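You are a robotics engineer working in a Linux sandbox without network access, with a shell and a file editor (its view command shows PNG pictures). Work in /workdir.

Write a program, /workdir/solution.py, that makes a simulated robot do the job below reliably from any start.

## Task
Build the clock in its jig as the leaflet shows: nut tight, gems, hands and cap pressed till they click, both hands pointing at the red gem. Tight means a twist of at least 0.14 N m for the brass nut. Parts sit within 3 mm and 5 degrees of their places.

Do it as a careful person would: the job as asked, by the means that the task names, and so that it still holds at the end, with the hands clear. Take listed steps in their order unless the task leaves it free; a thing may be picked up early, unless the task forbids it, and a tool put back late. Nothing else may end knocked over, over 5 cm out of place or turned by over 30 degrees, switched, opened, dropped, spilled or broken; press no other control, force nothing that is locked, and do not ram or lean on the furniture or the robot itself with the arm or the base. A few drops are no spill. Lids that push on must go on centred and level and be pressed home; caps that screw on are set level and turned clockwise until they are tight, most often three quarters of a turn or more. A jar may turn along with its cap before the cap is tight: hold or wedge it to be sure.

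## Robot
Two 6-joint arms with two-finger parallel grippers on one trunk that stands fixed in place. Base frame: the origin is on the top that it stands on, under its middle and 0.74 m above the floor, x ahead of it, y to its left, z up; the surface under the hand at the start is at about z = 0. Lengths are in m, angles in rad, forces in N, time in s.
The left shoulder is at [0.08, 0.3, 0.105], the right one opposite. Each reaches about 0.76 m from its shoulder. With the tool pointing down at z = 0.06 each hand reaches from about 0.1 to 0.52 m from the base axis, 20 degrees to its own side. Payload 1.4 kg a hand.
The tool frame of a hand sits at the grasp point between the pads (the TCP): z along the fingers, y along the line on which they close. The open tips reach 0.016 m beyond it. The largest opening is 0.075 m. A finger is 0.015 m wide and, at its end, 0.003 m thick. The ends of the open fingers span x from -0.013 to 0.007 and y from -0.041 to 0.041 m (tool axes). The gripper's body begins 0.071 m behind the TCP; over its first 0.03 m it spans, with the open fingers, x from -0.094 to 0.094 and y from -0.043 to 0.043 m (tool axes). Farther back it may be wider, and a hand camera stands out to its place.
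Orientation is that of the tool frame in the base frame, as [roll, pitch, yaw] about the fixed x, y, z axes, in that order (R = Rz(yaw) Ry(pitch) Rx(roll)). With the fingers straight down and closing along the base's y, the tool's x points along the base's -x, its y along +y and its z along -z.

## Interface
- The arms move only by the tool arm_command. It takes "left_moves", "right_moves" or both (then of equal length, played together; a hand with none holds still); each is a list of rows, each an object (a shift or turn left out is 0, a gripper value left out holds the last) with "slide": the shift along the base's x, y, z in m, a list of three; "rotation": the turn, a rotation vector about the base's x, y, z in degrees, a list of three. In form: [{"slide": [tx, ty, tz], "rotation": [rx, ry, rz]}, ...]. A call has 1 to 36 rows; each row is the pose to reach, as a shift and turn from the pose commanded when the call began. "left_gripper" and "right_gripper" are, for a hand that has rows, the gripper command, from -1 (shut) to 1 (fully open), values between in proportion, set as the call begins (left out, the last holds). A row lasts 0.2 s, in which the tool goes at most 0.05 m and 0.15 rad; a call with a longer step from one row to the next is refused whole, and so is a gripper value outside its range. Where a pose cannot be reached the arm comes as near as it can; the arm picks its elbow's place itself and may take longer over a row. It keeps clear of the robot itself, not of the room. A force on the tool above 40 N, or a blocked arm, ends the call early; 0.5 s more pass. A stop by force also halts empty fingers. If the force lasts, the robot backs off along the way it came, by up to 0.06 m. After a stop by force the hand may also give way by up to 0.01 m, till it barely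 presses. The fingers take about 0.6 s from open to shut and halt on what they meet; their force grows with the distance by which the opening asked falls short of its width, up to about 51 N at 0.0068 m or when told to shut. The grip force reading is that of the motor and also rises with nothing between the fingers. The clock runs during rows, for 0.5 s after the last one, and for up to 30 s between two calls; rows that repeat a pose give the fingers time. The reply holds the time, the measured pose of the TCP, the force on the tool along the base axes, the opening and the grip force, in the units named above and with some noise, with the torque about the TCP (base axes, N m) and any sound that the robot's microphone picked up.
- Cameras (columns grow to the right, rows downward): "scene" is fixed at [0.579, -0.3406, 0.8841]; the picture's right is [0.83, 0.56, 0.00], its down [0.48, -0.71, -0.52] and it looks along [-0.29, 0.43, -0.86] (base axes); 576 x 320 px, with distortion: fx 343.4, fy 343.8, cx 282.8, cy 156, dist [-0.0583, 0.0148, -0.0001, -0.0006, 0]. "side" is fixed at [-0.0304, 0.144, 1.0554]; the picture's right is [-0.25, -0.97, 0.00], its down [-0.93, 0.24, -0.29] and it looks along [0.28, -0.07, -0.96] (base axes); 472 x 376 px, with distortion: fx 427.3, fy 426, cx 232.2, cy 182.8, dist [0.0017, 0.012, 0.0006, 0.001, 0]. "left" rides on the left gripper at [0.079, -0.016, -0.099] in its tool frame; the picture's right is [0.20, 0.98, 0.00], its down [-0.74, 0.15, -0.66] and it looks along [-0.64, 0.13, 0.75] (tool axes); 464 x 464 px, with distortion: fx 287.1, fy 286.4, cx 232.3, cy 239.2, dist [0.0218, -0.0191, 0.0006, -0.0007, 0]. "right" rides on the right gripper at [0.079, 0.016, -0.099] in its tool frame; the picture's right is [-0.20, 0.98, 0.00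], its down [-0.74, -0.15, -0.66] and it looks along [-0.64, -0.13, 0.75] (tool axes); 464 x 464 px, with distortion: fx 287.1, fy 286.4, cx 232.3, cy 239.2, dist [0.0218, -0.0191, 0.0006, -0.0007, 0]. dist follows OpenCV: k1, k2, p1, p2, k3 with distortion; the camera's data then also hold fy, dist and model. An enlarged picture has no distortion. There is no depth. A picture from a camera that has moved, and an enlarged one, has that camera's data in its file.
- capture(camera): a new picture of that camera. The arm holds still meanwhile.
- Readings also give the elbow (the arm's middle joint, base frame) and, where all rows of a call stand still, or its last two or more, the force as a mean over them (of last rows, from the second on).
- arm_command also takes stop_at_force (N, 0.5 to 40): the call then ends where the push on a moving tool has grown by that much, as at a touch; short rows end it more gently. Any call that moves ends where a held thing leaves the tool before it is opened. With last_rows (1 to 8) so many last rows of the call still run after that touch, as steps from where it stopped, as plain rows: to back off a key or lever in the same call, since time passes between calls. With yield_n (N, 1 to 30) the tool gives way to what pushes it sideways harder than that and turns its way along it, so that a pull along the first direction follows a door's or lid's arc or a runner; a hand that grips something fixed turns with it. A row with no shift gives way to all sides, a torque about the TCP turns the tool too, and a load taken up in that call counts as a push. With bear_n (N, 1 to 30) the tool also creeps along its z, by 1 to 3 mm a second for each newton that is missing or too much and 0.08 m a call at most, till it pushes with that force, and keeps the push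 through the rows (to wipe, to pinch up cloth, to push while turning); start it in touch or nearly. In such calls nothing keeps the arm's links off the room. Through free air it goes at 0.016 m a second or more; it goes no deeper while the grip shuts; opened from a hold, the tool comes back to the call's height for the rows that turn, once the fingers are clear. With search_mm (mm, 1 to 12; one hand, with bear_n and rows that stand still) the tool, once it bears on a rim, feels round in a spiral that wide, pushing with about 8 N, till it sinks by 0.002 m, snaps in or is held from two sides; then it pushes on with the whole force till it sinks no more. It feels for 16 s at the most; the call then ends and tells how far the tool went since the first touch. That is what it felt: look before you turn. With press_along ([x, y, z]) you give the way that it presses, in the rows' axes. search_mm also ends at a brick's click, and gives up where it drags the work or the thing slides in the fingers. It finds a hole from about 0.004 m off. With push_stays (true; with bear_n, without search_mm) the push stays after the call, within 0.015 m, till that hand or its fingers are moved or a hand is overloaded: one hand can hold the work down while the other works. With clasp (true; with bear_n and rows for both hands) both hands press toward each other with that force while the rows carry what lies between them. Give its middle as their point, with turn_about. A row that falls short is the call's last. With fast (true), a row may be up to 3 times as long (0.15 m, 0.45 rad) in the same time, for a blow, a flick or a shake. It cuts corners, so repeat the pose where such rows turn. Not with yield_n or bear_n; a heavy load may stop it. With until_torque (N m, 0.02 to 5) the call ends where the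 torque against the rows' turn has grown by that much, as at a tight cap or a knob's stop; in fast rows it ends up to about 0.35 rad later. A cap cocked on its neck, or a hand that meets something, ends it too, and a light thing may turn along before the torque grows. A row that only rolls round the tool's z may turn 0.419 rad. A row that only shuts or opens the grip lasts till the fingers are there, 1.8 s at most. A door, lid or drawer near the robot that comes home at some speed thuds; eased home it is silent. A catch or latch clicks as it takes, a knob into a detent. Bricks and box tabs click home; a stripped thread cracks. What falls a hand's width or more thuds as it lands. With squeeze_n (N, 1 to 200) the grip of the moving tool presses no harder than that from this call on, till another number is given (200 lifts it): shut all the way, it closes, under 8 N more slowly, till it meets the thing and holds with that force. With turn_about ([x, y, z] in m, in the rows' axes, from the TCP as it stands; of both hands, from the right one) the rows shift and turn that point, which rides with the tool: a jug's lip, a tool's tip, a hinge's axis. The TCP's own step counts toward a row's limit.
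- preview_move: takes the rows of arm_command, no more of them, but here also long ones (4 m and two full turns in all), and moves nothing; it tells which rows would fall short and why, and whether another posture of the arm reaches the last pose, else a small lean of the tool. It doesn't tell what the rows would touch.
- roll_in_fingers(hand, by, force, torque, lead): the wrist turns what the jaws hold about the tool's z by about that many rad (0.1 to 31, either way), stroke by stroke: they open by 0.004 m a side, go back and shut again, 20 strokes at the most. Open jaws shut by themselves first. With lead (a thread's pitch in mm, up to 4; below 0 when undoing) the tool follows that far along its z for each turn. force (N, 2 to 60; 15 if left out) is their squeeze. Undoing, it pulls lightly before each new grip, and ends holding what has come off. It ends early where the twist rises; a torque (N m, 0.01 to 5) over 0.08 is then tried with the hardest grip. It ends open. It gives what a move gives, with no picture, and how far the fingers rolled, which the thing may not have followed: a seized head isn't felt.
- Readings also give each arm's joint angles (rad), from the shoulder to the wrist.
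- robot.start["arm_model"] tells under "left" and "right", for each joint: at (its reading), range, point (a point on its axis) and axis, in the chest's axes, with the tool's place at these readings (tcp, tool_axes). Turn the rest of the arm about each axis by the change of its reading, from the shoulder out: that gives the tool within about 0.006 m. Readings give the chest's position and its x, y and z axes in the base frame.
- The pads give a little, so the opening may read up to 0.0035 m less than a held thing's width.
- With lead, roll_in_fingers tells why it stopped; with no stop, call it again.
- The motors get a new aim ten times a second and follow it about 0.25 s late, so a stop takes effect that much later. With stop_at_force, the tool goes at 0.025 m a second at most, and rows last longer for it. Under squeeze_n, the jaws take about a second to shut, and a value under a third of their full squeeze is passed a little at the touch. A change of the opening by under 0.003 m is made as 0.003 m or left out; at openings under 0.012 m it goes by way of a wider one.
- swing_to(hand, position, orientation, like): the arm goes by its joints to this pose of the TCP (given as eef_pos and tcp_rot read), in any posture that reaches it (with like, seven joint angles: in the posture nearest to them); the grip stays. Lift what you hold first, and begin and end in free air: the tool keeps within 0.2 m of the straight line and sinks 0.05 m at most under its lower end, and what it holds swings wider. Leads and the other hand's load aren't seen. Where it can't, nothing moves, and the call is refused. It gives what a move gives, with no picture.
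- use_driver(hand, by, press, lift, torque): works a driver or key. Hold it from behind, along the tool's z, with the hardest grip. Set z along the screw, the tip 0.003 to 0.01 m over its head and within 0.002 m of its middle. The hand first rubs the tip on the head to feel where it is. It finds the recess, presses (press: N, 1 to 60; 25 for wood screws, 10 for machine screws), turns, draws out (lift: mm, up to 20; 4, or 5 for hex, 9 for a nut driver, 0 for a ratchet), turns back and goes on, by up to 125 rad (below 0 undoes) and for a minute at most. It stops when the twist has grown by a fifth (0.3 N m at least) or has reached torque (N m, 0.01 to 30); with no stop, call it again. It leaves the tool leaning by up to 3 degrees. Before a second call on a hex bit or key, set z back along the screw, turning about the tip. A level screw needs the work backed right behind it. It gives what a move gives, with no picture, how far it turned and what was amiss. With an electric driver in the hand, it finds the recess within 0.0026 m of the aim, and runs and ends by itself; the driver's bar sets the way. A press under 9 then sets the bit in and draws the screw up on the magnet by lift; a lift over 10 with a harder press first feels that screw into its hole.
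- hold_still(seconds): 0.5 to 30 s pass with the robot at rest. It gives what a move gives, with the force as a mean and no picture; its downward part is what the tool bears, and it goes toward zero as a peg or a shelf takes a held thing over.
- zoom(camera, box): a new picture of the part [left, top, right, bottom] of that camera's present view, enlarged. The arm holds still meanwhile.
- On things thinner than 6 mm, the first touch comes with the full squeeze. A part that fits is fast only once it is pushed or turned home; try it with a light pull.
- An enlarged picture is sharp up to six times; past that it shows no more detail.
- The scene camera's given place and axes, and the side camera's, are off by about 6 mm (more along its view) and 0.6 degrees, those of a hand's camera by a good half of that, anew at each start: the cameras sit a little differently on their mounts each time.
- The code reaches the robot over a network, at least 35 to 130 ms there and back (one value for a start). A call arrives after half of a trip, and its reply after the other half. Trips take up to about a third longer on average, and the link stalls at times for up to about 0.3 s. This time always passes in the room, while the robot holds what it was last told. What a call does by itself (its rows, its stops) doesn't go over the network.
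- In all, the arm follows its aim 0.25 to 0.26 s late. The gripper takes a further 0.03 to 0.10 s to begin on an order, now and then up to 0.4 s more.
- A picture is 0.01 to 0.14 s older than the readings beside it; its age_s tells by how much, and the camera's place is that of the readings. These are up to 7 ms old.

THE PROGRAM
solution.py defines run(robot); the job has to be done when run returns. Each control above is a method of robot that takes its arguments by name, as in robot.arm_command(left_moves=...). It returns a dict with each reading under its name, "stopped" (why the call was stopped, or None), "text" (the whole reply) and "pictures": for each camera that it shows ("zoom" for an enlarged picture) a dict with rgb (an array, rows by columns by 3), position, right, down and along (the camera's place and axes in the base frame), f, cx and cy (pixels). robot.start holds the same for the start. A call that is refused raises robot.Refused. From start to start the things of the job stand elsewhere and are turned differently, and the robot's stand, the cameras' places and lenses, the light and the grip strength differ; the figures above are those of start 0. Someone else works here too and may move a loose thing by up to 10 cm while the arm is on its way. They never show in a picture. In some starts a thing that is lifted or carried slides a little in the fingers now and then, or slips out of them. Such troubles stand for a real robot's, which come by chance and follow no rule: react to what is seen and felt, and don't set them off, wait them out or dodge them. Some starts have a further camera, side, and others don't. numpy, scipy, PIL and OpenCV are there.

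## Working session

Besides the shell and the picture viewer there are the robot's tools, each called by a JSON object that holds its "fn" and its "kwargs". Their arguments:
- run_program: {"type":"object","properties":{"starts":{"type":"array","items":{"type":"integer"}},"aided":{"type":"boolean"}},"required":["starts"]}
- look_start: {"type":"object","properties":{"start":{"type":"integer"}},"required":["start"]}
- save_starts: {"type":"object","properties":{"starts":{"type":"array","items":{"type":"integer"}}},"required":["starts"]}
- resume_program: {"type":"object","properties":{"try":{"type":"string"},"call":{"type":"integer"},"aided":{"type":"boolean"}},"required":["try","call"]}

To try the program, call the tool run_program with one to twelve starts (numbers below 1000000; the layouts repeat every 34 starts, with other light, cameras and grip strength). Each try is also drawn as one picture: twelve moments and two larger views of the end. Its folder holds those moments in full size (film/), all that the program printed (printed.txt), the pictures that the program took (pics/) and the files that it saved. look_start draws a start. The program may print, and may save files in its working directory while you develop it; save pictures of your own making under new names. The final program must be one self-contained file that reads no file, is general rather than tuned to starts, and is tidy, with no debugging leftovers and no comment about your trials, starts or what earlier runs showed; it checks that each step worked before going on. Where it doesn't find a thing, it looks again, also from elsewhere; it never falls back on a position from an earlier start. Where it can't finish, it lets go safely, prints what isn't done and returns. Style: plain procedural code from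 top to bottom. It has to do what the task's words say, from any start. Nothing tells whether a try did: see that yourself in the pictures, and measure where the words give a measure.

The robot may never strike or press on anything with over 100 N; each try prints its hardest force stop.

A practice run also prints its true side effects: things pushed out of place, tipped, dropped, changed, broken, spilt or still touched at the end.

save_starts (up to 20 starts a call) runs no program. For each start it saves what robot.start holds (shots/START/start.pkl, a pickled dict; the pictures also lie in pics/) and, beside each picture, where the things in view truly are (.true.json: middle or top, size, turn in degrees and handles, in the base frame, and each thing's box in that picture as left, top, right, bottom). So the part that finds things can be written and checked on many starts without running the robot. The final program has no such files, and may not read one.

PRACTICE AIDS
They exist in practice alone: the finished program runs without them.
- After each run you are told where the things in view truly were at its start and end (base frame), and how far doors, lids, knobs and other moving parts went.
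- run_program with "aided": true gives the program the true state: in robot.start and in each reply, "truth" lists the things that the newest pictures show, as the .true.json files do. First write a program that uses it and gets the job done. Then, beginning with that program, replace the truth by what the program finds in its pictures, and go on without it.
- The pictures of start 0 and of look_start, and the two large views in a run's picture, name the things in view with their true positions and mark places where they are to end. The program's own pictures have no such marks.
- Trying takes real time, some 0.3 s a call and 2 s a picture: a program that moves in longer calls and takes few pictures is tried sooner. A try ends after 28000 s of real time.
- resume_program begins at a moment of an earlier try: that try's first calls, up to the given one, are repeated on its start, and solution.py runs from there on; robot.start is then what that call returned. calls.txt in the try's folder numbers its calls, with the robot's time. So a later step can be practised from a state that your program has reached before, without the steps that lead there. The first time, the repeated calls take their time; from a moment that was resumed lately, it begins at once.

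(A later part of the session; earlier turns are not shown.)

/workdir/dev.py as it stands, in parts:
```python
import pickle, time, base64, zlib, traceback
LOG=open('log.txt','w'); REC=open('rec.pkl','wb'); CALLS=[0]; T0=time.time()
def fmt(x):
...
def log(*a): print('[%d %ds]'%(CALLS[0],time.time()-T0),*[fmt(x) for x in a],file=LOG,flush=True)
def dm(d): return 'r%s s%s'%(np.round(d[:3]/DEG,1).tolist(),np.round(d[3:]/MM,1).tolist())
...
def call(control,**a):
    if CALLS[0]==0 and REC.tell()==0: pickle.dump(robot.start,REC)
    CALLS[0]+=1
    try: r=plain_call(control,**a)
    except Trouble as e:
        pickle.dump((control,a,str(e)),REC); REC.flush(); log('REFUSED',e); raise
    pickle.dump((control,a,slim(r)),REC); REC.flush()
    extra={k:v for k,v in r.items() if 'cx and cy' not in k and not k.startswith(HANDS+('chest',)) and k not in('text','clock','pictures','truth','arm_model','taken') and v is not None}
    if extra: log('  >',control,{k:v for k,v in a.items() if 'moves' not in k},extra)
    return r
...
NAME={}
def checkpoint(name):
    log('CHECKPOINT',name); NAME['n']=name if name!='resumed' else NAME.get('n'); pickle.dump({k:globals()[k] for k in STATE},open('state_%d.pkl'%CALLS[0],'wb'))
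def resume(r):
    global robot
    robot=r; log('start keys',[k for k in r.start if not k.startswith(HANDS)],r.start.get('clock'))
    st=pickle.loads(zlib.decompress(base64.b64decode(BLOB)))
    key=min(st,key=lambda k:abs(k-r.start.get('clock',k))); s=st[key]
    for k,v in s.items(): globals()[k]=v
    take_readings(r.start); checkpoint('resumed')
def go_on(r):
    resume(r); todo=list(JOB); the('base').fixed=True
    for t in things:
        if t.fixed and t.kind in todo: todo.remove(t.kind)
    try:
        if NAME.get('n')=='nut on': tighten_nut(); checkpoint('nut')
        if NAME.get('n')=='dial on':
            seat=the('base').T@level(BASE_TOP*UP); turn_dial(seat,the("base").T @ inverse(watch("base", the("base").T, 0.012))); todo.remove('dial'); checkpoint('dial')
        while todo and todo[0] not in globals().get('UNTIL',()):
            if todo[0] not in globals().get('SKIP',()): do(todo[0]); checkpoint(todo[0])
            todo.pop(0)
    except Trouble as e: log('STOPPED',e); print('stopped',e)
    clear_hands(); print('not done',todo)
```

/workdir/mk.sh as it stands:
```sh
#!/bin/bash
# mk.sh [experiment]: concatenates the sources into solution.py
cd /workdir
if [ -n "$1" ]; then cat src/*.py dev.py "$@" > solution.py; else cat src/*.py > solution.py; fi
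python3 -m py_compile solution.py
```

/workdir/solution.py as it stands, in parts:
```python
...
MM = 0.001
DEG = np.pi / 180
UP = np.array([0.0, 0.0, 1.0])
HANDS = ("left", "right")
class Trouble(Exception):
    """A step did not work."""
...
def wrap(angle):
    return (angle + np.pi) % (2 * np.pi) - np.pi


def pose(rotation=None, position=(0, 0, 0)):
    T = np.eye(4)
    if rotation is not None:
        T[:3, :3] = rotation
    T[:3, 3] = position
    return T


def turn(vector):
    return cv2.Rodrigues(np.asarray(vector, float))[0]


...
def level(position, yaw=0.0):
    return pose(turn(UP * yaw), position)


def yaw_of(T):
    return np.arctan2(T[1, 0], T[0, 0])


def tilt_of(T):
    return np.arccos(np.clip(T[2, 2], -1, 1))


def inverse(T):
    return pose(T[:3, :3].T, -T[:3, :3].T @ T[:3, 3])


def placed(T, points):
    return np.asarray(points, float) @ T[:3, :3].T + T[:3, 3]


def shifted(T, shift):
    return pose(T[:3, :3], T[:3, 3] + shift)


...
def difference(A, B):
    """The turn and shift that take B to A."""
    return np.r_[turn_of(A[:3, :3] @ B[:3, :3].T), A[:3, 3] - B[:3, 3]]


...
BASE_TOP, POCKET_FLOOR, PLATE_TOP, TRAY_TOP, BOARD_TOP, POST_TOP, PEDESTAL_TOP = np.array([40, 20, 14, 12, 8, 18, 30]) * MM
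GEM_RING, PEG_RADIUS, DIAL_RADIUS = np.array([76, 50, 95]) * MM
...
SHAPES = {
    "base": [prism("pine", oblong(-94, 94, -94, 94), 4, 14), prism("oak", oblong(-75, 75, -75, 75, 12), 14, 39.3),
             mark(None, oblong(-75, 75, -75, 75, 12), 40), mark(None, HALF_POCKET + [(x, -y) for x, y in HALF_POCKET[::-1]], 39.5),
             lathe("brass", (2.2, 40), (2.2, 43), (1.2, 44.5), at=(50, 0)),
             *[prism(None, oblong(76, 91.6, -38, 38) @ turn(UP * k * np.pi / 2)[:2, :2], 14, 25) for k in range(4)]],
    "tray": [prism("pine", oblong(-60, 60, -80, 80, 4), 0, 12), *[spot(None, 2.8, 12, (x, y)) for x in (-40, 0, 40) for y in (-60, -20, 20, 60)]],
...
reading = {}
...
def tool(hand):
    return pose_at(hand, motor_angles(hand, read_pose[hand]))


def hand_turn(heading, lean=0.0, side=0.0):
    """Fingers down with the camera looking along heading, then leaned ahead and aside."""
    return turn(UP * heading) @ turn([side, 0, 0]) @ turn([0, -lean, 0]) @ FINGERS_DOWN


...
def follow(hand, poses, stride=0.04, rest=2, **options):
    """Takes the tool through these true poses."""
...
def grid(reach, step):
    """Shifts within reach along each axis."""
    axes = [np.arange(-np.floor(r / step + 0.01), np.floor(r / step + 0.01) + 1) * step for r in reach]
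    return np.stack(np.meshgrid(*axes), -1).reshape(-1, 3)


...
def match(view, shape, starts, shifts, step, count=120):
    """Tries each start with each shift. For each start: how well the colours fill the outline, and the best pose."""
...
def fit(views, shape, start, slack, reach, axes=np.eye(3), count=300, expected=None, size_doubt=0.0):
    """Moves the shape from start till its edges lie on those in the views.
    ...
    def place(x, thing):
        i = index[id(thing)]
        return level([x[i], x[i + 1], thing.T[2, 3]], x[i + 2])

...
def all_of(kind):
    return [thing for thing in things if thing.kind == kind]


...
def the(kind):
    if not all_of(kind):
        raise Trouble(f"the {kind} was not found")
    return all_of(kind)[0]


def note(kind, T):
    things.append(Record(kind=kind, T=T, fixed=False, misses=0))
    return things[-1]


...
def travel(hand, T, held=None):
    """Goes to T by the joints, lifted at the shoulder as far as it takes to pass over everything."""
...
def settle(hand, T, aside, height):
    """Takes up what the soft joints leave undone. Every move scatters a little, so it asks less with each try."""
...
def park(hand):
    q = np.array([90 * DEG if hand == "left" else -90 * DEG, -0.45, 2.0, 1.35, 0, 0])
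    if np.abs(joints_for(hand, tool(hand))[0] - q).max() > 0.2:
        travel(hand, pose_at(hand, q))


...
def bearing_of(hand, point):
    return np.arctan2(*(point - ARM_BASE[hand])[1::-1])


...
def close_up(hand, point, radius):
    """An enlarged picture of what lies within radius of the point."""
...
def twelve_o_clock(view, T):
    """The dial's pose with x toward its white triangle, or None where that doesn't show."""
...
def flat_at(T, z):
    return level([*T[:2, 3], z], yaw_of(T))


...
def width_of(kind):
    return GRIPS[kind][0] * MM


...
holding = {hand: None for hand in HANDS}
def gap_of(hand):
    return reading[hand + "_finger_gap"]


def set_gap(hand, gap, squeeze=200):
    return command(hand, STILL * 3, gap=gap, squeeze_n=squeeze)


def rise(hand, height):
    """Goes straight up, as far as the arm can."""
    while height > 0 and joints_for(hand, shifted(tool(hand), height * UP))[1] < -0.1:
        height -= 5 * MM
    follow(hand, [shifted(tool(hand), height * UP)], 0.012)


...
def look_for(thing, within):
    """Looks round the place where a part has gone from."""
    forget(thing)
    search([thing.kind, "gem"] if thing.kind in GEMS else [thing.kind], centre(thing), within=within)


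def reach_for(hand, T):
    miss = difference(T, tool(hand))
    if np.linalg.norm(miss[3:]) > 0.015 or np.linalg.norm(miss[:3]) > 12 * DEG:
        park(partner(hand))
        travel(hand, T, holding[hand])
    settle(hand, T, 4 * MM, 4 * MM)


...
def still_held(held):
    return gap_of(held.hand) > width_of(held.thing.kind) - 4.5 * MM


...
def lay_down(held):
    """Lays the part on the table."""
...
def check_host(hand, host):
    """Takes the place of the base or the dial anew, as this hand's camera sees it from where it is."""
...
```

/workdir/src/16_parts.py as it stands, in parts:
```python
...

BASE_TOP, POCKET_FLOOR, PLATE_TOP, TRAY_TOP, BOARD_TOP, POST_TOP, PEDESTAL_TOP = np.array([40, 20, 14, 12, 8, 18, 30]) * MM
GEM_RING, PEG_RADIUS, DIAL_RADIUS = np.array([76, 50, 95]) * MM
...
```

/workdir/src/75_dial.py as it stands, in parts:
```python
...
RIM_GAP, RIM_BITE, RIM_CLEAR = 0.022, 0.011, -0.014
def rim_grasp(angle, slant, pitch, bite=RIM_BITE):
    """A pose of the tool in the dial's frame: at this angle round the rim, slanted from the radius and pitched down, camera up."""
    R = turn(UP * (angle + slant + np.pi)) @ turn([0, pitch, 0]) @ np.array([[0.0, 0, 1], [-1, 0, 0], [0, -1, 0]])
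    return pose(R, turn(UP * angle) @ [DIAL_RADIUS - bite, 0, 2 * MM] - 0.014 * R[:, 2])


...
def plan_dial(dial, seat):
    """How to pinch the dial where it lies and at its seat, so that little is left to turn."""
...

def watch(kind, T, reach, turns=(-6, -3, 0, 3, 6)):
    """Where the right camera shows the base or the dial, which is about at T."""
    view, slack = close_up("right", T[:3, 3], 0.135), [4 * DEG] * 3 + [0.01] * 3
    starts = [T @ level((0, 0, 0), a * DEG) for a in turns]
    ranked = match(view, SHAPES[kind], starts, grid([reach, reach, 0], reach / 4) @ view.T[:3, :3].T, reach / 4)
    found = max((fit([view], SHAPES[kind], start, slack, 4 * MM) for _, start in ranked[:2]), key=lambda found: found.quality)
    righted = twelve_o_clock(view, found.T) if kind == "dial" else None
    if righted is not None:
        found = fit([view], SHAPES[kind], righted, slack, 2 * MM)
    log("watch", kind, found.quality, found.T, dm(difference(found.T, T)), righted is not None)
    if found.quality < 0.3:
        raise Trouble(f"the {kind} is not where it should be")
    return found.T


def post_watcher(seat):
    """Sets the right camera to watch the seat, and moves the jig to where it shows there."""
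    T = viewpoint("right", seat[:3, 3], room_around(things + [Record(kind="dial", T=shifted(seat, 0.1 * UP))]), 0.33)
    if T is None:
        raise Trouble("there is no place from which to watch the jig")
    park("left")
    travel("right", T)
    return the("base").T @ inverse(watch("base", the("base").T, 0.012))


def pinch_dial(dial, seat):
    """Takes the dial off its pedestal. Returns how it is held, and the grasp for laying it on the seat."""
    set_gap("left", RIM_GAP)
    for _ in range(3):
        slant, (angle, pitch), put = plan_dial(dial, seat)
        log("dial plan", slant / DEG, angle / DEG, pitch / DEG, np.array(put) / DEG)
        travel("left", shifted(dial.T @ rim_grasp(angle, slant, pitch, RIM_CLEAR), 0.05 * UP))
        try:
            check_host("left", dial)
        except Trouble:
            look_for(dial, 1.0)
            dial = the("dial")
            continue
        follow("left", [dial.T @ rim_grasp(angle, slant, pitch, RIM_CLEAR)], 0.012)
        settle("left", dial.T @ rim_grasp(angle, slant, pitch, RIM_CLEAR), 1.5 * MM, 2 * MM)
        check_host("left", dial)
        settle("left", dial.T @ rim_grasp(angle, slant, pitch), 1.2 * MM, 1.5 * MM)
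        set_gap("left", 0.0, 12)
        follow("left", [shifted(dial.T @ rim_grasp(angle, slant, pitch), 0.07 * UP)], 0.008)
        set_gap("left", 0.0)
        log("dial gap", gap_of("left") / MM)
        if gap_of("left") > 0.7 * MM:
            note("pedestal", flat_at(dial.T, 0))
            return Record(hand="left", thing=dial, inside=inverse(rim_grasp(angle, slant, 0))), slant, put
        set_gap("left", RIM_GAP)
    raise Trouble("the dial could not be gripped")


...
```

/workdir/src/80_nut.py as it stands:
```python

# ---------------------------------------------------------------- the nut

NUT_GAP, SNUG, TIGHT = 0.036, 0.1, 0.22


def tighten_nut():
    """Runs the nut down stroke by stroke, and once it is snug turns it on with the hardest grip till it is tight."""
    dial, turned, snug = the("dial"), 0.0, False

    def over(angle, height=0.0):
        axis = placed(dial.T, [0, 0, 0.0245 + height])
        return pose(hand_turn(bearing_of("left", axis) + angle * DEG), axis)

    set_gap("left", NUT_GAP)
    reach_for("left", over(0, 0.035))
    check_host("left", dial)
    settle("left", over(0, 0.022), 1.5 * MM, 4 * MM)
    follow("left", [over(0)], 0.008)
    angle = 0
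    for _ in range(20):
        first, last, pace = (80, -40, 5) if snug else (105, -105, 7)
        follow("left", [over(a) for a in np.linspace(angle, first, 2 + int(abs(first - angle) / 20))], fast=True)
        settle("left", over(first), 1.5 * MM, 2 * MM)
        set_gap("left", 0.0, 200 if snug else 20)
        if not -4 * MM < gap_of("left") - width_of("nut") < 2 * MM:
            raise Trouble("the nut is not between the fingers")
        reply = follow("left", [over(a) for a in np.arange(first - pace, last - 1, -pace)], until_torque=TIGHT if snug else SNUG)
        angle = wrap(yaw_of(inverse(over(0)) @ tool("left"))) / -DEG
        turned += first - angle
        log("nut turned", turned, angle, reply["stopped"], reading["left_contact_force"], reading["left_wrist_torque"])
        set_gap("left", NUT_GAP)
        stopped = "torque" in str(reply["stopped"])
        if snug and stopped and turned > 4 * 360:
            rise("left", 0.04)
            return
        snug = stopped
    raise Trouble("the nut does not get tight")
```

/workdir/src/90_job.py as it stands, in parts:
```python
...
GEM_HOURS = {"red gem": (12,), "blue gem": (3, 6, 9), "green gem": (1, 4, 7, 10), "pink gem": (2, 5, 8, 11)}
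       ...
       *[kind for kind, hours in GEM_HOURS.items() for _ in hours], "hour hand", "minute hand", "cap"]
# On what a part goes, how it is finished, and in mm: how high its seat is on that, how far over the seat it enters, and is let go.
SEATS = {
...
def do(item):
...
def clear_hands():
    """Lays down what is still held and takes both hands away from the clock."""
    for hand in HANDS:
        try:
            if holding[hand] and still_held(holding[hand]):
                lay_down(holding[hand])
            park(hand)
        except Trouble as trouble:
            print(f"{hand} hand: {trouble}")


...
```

```bash
cd /workdir && python3 - <<'E'
def sub(f,a,b,n=1):
    p='src/'+f; s=open(p).read(); assert s.count(a)>=1,(f,a); open(p,'w').write(s.replace(a,b) if n==0 else s.replace(a,b,n))
s=open('src/75_dial.py').read()
a=s.index('def watch('); b=s.index('def post_watcher')
s=s[:a]+'''def watch(kind, T, reach, turns=(-6, -3, 0, 3, 6)):
    """Where the right camera shows the base or the dial, which is about at T."""
    view, slack = close_up("right", T[:3, 3], 0.135), [4 * DEG] * 3 + [0.01] * 3
    starts = [T @ level((0, 0, 0), a * DEG) for a in turns]
    ranked = match(view, SHAPES[kind], starts, grid([reach, reach, 0], reach / 4) @ view.T[:3, :3].T, reach / 4)
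    found = max((fit([view], SHAPES[kind], start, slack, 4 * MM) for start in (T, ranked[0][1], ranked[1][1])), key=lambda found: found.quality)
    righted = twelve_o_clock(view, found.T) if kind == "dial" else None
    if righted is not None:
        found = fit([view], SHAPES[kind], righted, slack, 2 * MM)
    log("watch", kind, found.quality, found.T, dm(difference(found.T, T)), righted is not None)
    if found.quality < 0.25:
        raise Trouble(f"the {kind} is not where it should be")
    return found.T


'''+s[b:]
a=s.index('def pinch_dial(')
s=s[:a]+'''def pinch_dial(seat):
    """Takes the dial up. Returns how it is held, with the grasps in which it was taken and is to be laid on the seat."""
    set_gap("left", RIM_GAP)
    for _ in range(3):
        dial = the("dial")
        slant, (angle, pitch), (last_angle, last_pitch) = plan_dial(dial, seat)
        log("dial plan", slant / DEG, angle / DEG, pitch / DEG, last_angle / DEG, last_pitch / DEG)
        before = rim_grasp(angle, slant, pitch, RIM_CLEAR)
        travel("left", shifted(dial.T @ before, 0.05 * UP))
        try:
            check_host("left", dial, 0.28)
        except Trouble:
            look_for(dial, 1.0)
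            post_watcher(seat)
            continue
        follow("left", [dial.T @ before], 0.012)
        settle("left", dial.T @ before, 1.5 * MM, 2 * MM)
        check_host("left", dial)
        settle("left", dial.T @ rim_grasp(angle, slant, pitch), 1.2 * MM, 1.5 * MM)
        set_gap("left", 0.0, 12)
        follow("left", [shifted(dial.T @ rim_grasp(angle, slant, pitch), 0.07 * UP)], 0.008)
        set_gap("left", 0.0)
        log("dial gap", gap_of("left") / MM)
        if gap_of("left") > 0.7 * MM:
            note("pedestal", flat_at(dial.T, 0))
            return Record(hand="left", thing=dial, inside=inverse(rim_grasp(angle, slant, 0)),
                          first=(dial.T, angle, slant, pitch), last=(seat, last_angle, slant, last_pitch))
        set_gap("left", RIM_GAP)
    raise Trouble("the dial could not be gripped")


def dial_over(held, place, height):
    """The pose of the tool that holds the dial's middle this high over the place."""
    R = (place[0] @ rim_grasp(*place[1:]))[:3, :3]
    return pose(R, place[0][:3, 3] + height * UP - R @ held.inside[:3, 3])


def release_dial(held, place):
    """Lets the dial down on its far edge, opens, follows its near edge down and draws away."""
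    follow("left", [dial_over(held, place, 0.010)], 0.004)
    held.thing.T = level(place[0][:3, 3], yaw_of(tool("left") @ held.inside))
    set_gap("left", 0.010)
    under, clear = (shifted(place[0] @ rim_grasp(*place[1:], bite), 4 * MM * UP) for bite in (RIM_BITE, RIM_CLEAR))
    follow("left", [under], 0.005)
    follow("left", [clear, shifted(clear, 0.06 * UP)], 0.008)


def lay_dial(seat, correction):
    """Lowers the dial over the movement's thread, turned as it comes. Where that fails it goes back to where it lay."""
    held = pinch_dial(seat)
    try:
        travel("left", dial_over(held, held.last, 0.055), held)
        for height in (0.045, 0.042, 0.028, 0.018):
            held.thing.T = correction @ watch("dial", inverse(correction) @ tool("left") @ held.inside, 0.012)
            held.inside = inverse(tool("left")) @ held.thing.T
            log("dial off", placed(inverse(seat), held.thing.T[:3, 3]) / MM, tilt_of(held.thing.T) / DEG)
            settle("left", dial_over(held, held.last, height), 0.8 * MM, 2 * MM)
    except Trouble:
        follow("left", [dial_over(held, held.last, 0.06)], 0.008)
        travel("left", dial_over(held, held.first, 0.07), held)
        settle("left", dial_over(held, held.first, 0.035), 2 * MM, 2 * MM)
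        release_dial(held, held.first)
        raise
    release_dial(held, held.last)


def turn_dial(seat, correction):
    """Strokes the dial's rim with the shut fingers till the peg drops into its hole."""
    dial, ended = the("dial"), None

    def at_rim(angle, radius, height=-4 * MM):
        return seat @ level((0, 0, 0), angle) @ pose(hand_turn(-np.pi / 2), [radius, 0, height + 0.016])

    set_gap("left", 0.0)
    for _ in range(12):
        dial.T = correction @ watch("dial", inverse(correction) @ flat_at(dial.T, seat[2, 3] + 2 * MM), 0.008, range(-15, 15, 3))
        lies = inverse(seat) @ dial.T
        log("dial lies", lies)
        if np.linalg.norm(lies[:3, 3]) > 9 * MM:
            raise Trouble("the dial is not on the movement's thread")
        if abs(yaw_of(lies)) < 3.5 * DEG and tilt_of(lies) + lies[2, 3] / PEG_RADIUS < 3.3 * DEG:
            rise("left", 0.04)
            dial.T, dial.fixed = seat.copy(), True
            return
        sweep = -np.sign(yaw_of(lies)) * min(1.1 * abs(yaw_of(lies)) + 6 * DEG, 56 * DEG)
        arc = np.pi / 2 + sweep * np.linspace(-0.5, 0.5, 4 + int(abs(sweep) / (4 * DEG)))
        if ended is None:
            travel("left", at_rim(arc[0], 0.112, 0.03))
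        else:
            follow("left", [at_rim(a, 0.112) for a in np.linspace(ended, arc[0], 4)])
        settle("left", at_rim(arc[0], 0.110), 2 * MM, 1.5 * MM)
        follow("left", [at_rim(a, 0.104) for a in [arc[0]] * 5 + list(arc)], bear_n=3, press_along=[0, -1, 0])
        log("stroked", inverse(seat) @ tool("left"), reading["left_contact_force"])
        ended = arc[-1]
        follow("left", [at_rim(ended, 0.112)], 0.006)
        dial.T = dial.T @ level((0, 0, 0), np.sign(sweep) * min(0.9 * abs(sweep), abs(yaw_of(lies))))
    raise Trouble("the dial does not drop onto its peg")


def fit_dial():
    seat = the("base").T @ level(BASE_TOP * UP)
    for _ in range(3):
        try:
            correction = post_watcher(seat)
            if np.linalg.norm((the("dial").T - seat)[:3, 3]) > 9 * MM:
                lay_dial(seat, correction)
                checkpoint("dial on")
            return turn_dial(seat, correction)
        except Trouble as trouble:
            print(f"dial: {trouble}")
            log("TROUBLE", "dial", trouble)
            rise("left", 0.03)
    raise Trouble("the dial could not be set in")
'''
s=s.replace('''    """Sets the right camera to watch the seat, and moves the jig to where it shows there."""''','''    """Sets the right camera to watch the seat. Returns the correction for what it shows there."""''')
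s=s.replace('''    return the("base").T @ inverse(watch("base", the("base").T, 0.012))''','''    if np.linalg.norm((the("dial").T - seat)[:2, 3]) < 0.1:
        return np.eye(4)
    return the("base").T @ inverse(watch("base", the("base").T, 0.012))''')
open('src/75_dial.py','w').write(s)

open('src/80_nut.py','w').write('''

# ---------------------------------------------------------------- the nut

NUT_GAP, SNUG, TIGHT = 0.036, 0.1, 0.22


def over_nut(angle, height=0.0):
    axis = placed(the("dial").T, [0, 0, 0.0245 + height])
    return pose(hand_turn(bearing_of("left", axis) + angle * DEG), axis)


def nut_stroke(snug):
    """Turns the nut on by one stroke of the wrist. Returns the degrees turned, and whether the twist stopped it."""
    def present_angle():
        return wrap(yaw_of(inverse(over_nut(0)) @ tool("left"))) / -DEG

    first, last, pace = (80, -40, 5) if snug else (105, -105, 7)
    follow("left", [over_nut(a) for a in np.linspace(present_angle(), first, 2 + int(abs(first - present_angle()) / 20))], fast=True)
    settle("left", over_nut(first), 1.5 * MM, 2 * MM)
    set_gap("left", 0.0, 200 if snug else 20)
    if not -4 * MM < gap_of("left") - width_of("nut") < 2 * MM:
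        raise Trouble("the nut is not between the fingers")
    reply = follow("left", [over_nut(a) for a in np.arange(first - pace, last - 1, -pace)], until_torque=TIGHT if snug else SNUG)
    turned = first - present_angle()
    log("nut turned", turned, reply["stopped"], reading["left_contact_force"], reading["left_wrist_torque"])
    set_gap("left", NUT_GAP)
    return turned, "torque" in str(reply["stopped"])


def tighten_nut():
    """Runs the nut down stroke by stroke, and once it is snug turns it on with the hardest grip till it is tight."""
    total, snug, in_place = 0.0, False, False
    set_gap("left", NUT_GAP)
    for _ in range(22):
        try:
            if not in_place:
                reach_for("left", over_nut(0, 0.035))
                check_host("left", the("dial"))
                settle("left", over_nut(0, 0.022), 1.5 * MM, 4 * MM)
                follow("left", [over_nut(0)], 0.008)
            turned, stopped = nut_stroke(snug)
        except Trouble as trouble:
            print(f"nut: {trouble}")
            log("TROUBLE", "nut", trouble)
            set_gap("left", NUT_GAP)
            rise("left", 0.035)
            in_place = False
            continue
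        total, in_place = total + turned, True
        if snug and stopped and total > 4 * 360:
            rise("left", 0.04)
            return
        snug = stopped
    raise Trouble("the nut does not get tight")
''')
s=open('src/90_job.py').read()
a=s.index('# On what a part goes'); b=s.index('def do(')
s=s[:a]+'''# On what a part goes, how it is lowered and checked, and in mm: how high its seat is on that, how far over the seat it enters, and is let go.
SEATS = {
    "movement": ("base", lower_movement, lies_home, 20, 20, 0),
    "rubber washer": ("base", lower_washer, washer_is_down, 36, 39, 21),
    "steel washer": ("dial", lower_washer, washer_is_down, 4, 31, 13),
    "nut": ("dial", lower_nut, nut_is_on, 6, 29, 6),
    **dict.fromkeys(GEM_HOURS, ("dial", press_in, has_clicked, 4, 4, 0)),
    "hour hand": ("dial", press_in, has_clicked, 14, 20.5, 0),
    "minute hand": ("dial", press_in, has_clicked, 22, 12.5, 0),
    "cap": ("dial", press_in, has_clicked, 30, 4.5, 0),
}


def step_for(kind):
    host, lower, is_home, height, entry, drop = SEATS[kind]
    places = [turn(-UP * hour * np.pi / 6) @ [GEM_RING, 0, 0] for hour in GEM_HOURS[kind]] if kind in GEM_HOURS else [np.zeros(3)]
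    seats = [level(place + height * MM * UP) for place in places]
    taken = [thing.T[:3, 3] for thing in all_of(kind) if thing.fixed]
    seats = [seat for seat in seats if all(np.linalg.norm((the(host).T @ seat)[:3, 3] - place) > 0.01 for place in taken)]
    return Record(host=the(host), seats=seats, entry=entry * MM, drop=drop * MM, lower=lower, is_home=is_home)


'''+s[b:]
s=s.replace('''    for hand in HANDS:
        try:
            if holding[hand] and still_held(holding[hand]):
                lay_down(holding[hand])
            park(hand)
''','''    for hand in sorted(HANDS, key=lambda hand: (holding[hand] is None, hand == "left")):
        try:
            if tool(hand)[2, 3] < 0.1:
                rise(hand, 0.04)
            if holding[hand] and still_held(holding[hand]):
                lay_down(holding[hand])
            park(hand)
''')
open('src/90_job.py','w').write(s)

s=open('dev.py').read()
s=s.replace('''    CALLS[0]+=1
''','''    CALLS[0]+=1
    if not T1: T1.append(time.time())
    if time.time()-T1[0]>globals().get('LIMIT',4800): log('TIMEOUT'); raise SystemError('out of real time')
''').replace("T0=time.time()","T0=time.time(); T1=[]")
s=s.replace('''    if extra: log(''','''    for k in r:
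        if 'out of reach' in k: extra[k[:20]]=str(r[k])[-70:]
    if extra: log(''')
s=s.replace('''    for k,v in s.items(): globals()[k]=v
''','''    for k,v in s.items(): globals()[k]=v
    for t in things: t.tried=getattr(t,'tried',[])
''')
s=s.replace('''        if NAME.get('n')=='dial on':
            seat=the('base').T@level(BASE_TOP*UP); turn_dial(seat,the("base").T @ inverse(watch("base", the("base").T, 0.012))); todo.remove('dial'); checkpoint('dial')
''','')
open('dev.py','w').write(s)
E
cat none.py; cat src/90_job.py | tail -42
cat > lint.py <<'E'
# crude check for undefined and unused names in a file
import ast,sys,builtins,symtable
src=open(sys.argv[1]).read(); top=symtable.symtable(src,'x','exec')
defined={s.get_name() for s in top.get_symbols() if s.is_assigned() or s.is_imported() or s.is_namespace()}|set(dir(builtins)); used=set()
def walk(t):
    for s in t.get_symbols():
        n=s.get_name()
        if s.is_referenced() and (s.is_global() or t is top):
            used.add(n)
            if n not in defined: print('undefined',n,'in',t.get_name())
        if t is not top and s.is_local() and not s.is_referenced() and not n.startswith(('_','.')):
            def inner(t): return any(n in c.get_identifiers() or inner(c) for c in t.get_children())
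            if not inner(t): print('unused local',n,'in',t.get_name())
    for c in t.get_children(): walk(c)
walk(top)
print('unused globals',sorted(defined-used-set(dir(builtins))))
E
./mk.sh none.py && python3 lint.py solution.py
```

```text
def do(item):
    if item == "dial":
        fit_dial()
    else:
        install(item, step_for(item))
    if item == "nut":
        checkpoint("nut on")
        tighten_nut()


def clear_hands():
    """Lays down what is still held and takes both hands away from the clock."""
    for hand in sorted(HANDS, key=lambda hand: (holding[hand] is None, hand == "left")):
        try:
            if tool(hand)[2, 3] < 0.1:
                rise(hand, 0.04)
            if holding[hand] and still_held(holding[hand]):
                lay_down(holding[hand])
            park(hand)
        except Trouble as trouble:
            print(f"{hand} hand: {trouble}")


def run(given):
    global robot
    robot = given
    take_readings(robot.start)
    left_to_do = list(JOB)
    try:
        survey()
        checkpoint("survey")
        while left_to_do:
            do(left_to_do[0])
            checkpoint(left_to_do[0])
            left_to_do.pop(0)
    except Trouble as trouble:
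        print(f"Stopped, because {trouble}.")
        log("STOPPED", trouble)
    clear_hands()
    print("Not done: " + ", ".join(left_to_do) if left_to_do else "The clock is built.")
unused local at in lathe
unused local outline in prism
unused local z in section
unused local y0 in section
unused local y1 in section
unused local a in lambda
unused local a in lambda
unused local a in lambda
unused local s in genexpr
unused local step in grid
unused local view in seek_edges
unused local lines in seek_edges
unused local like in seek_edges
unused local errors in misses
unused local feet in misses
unused local mounts in misses
unused local kind in all_of
unused local kinds in loose
unused local thing in all_but
unused local half in gripper_points
unused local hand in joint_way
unused local least in patches
unused local most in patches
unused local T in twelve_o_clock
unused local foot in spot_large
unused local slack in find_large
unused local taken in find_large
unused local view in ways_to_rest
unused local floor in ways_to_rest
unused local counts in overlay
unused local glare in overlay
unused local rgb in gem_colour
unused local D in ways_to_pinch
unused local slant in ways_to_pinch
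unused local sets in plan_dial
unused local height in step_for
unused local taken in step_for
undefined BLOB in resume
unused globals ['PLATE_TOP', 'POCKET_FLOOR', 'POST_TOP', '_', 'go_on', 'run', 'traceback']
```

```bash
cd /workdir && python3 - <<'E'
def sub(f,a,b,n=1):
    p='src/'+f; s=open(p).read(); assert s.count(a)>=1,(f,a); open(p,'w').write(s.replace(a,b) if n==0 else s.replace(a,b,n))
sub('75_dial.py','''    if np.linalg.norm((the("dial").T - seat)[:2, 3]) < 0.1:
        return np.eye(4)
    return the("base").T @ inverse(watch("base", the("base").T, 0.012))
''','')
sub('75_dial.py','''    """Sets the right camera to watch the seat. Returns the correction for what it shows there."""''','''    """Sets the right camera to watch the seat."""''')
sub('75_dial.py','''    for _ in range(3):
        try:
            correction = post_watcher(seat)
''','''    post_watcher(seat)
    correction = the("base").T @ inverse(watch("base", the("base").T, 0.012))
    for _ in range(3):
        try:
''')
sub('16_parts.py','BASE_TOP, POCKET_FLOOR, PLATE_TOP, TRAY_TOP, BOARD_TOP, POST_TOP, PEDESTAL_TOP = np.array([40, 20, 14, 12, 8, 18, 30]) * MM','BASE_TOP, TRAY_TOP, BOARD_TOP, PEDESTAL_TOP = np.array([40, 12, 8, 30]) * MM')
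s=open('lint.py').read(); a=s.index("        if t is not top"); b=s.index("    for c in t.get_children(): walk"); open('lint.py','w').write(s[:a]+s[b:])
E
./mk.sh none.py && python3 lint.py solution.py
(nohup sh -c 'for i in $(seq 1 400); do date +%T; free -m | sed -n 2p; ps -eo pcpu,rss,cmd --sort=-rss | head -4 | cut -c1-120; sleep 30; done' > /tmp/mon.txt 2>&1 &)
```

```text
undefined BLOB in resume
unused globals ['_', 'go_on', 'run', 'traceback']
```

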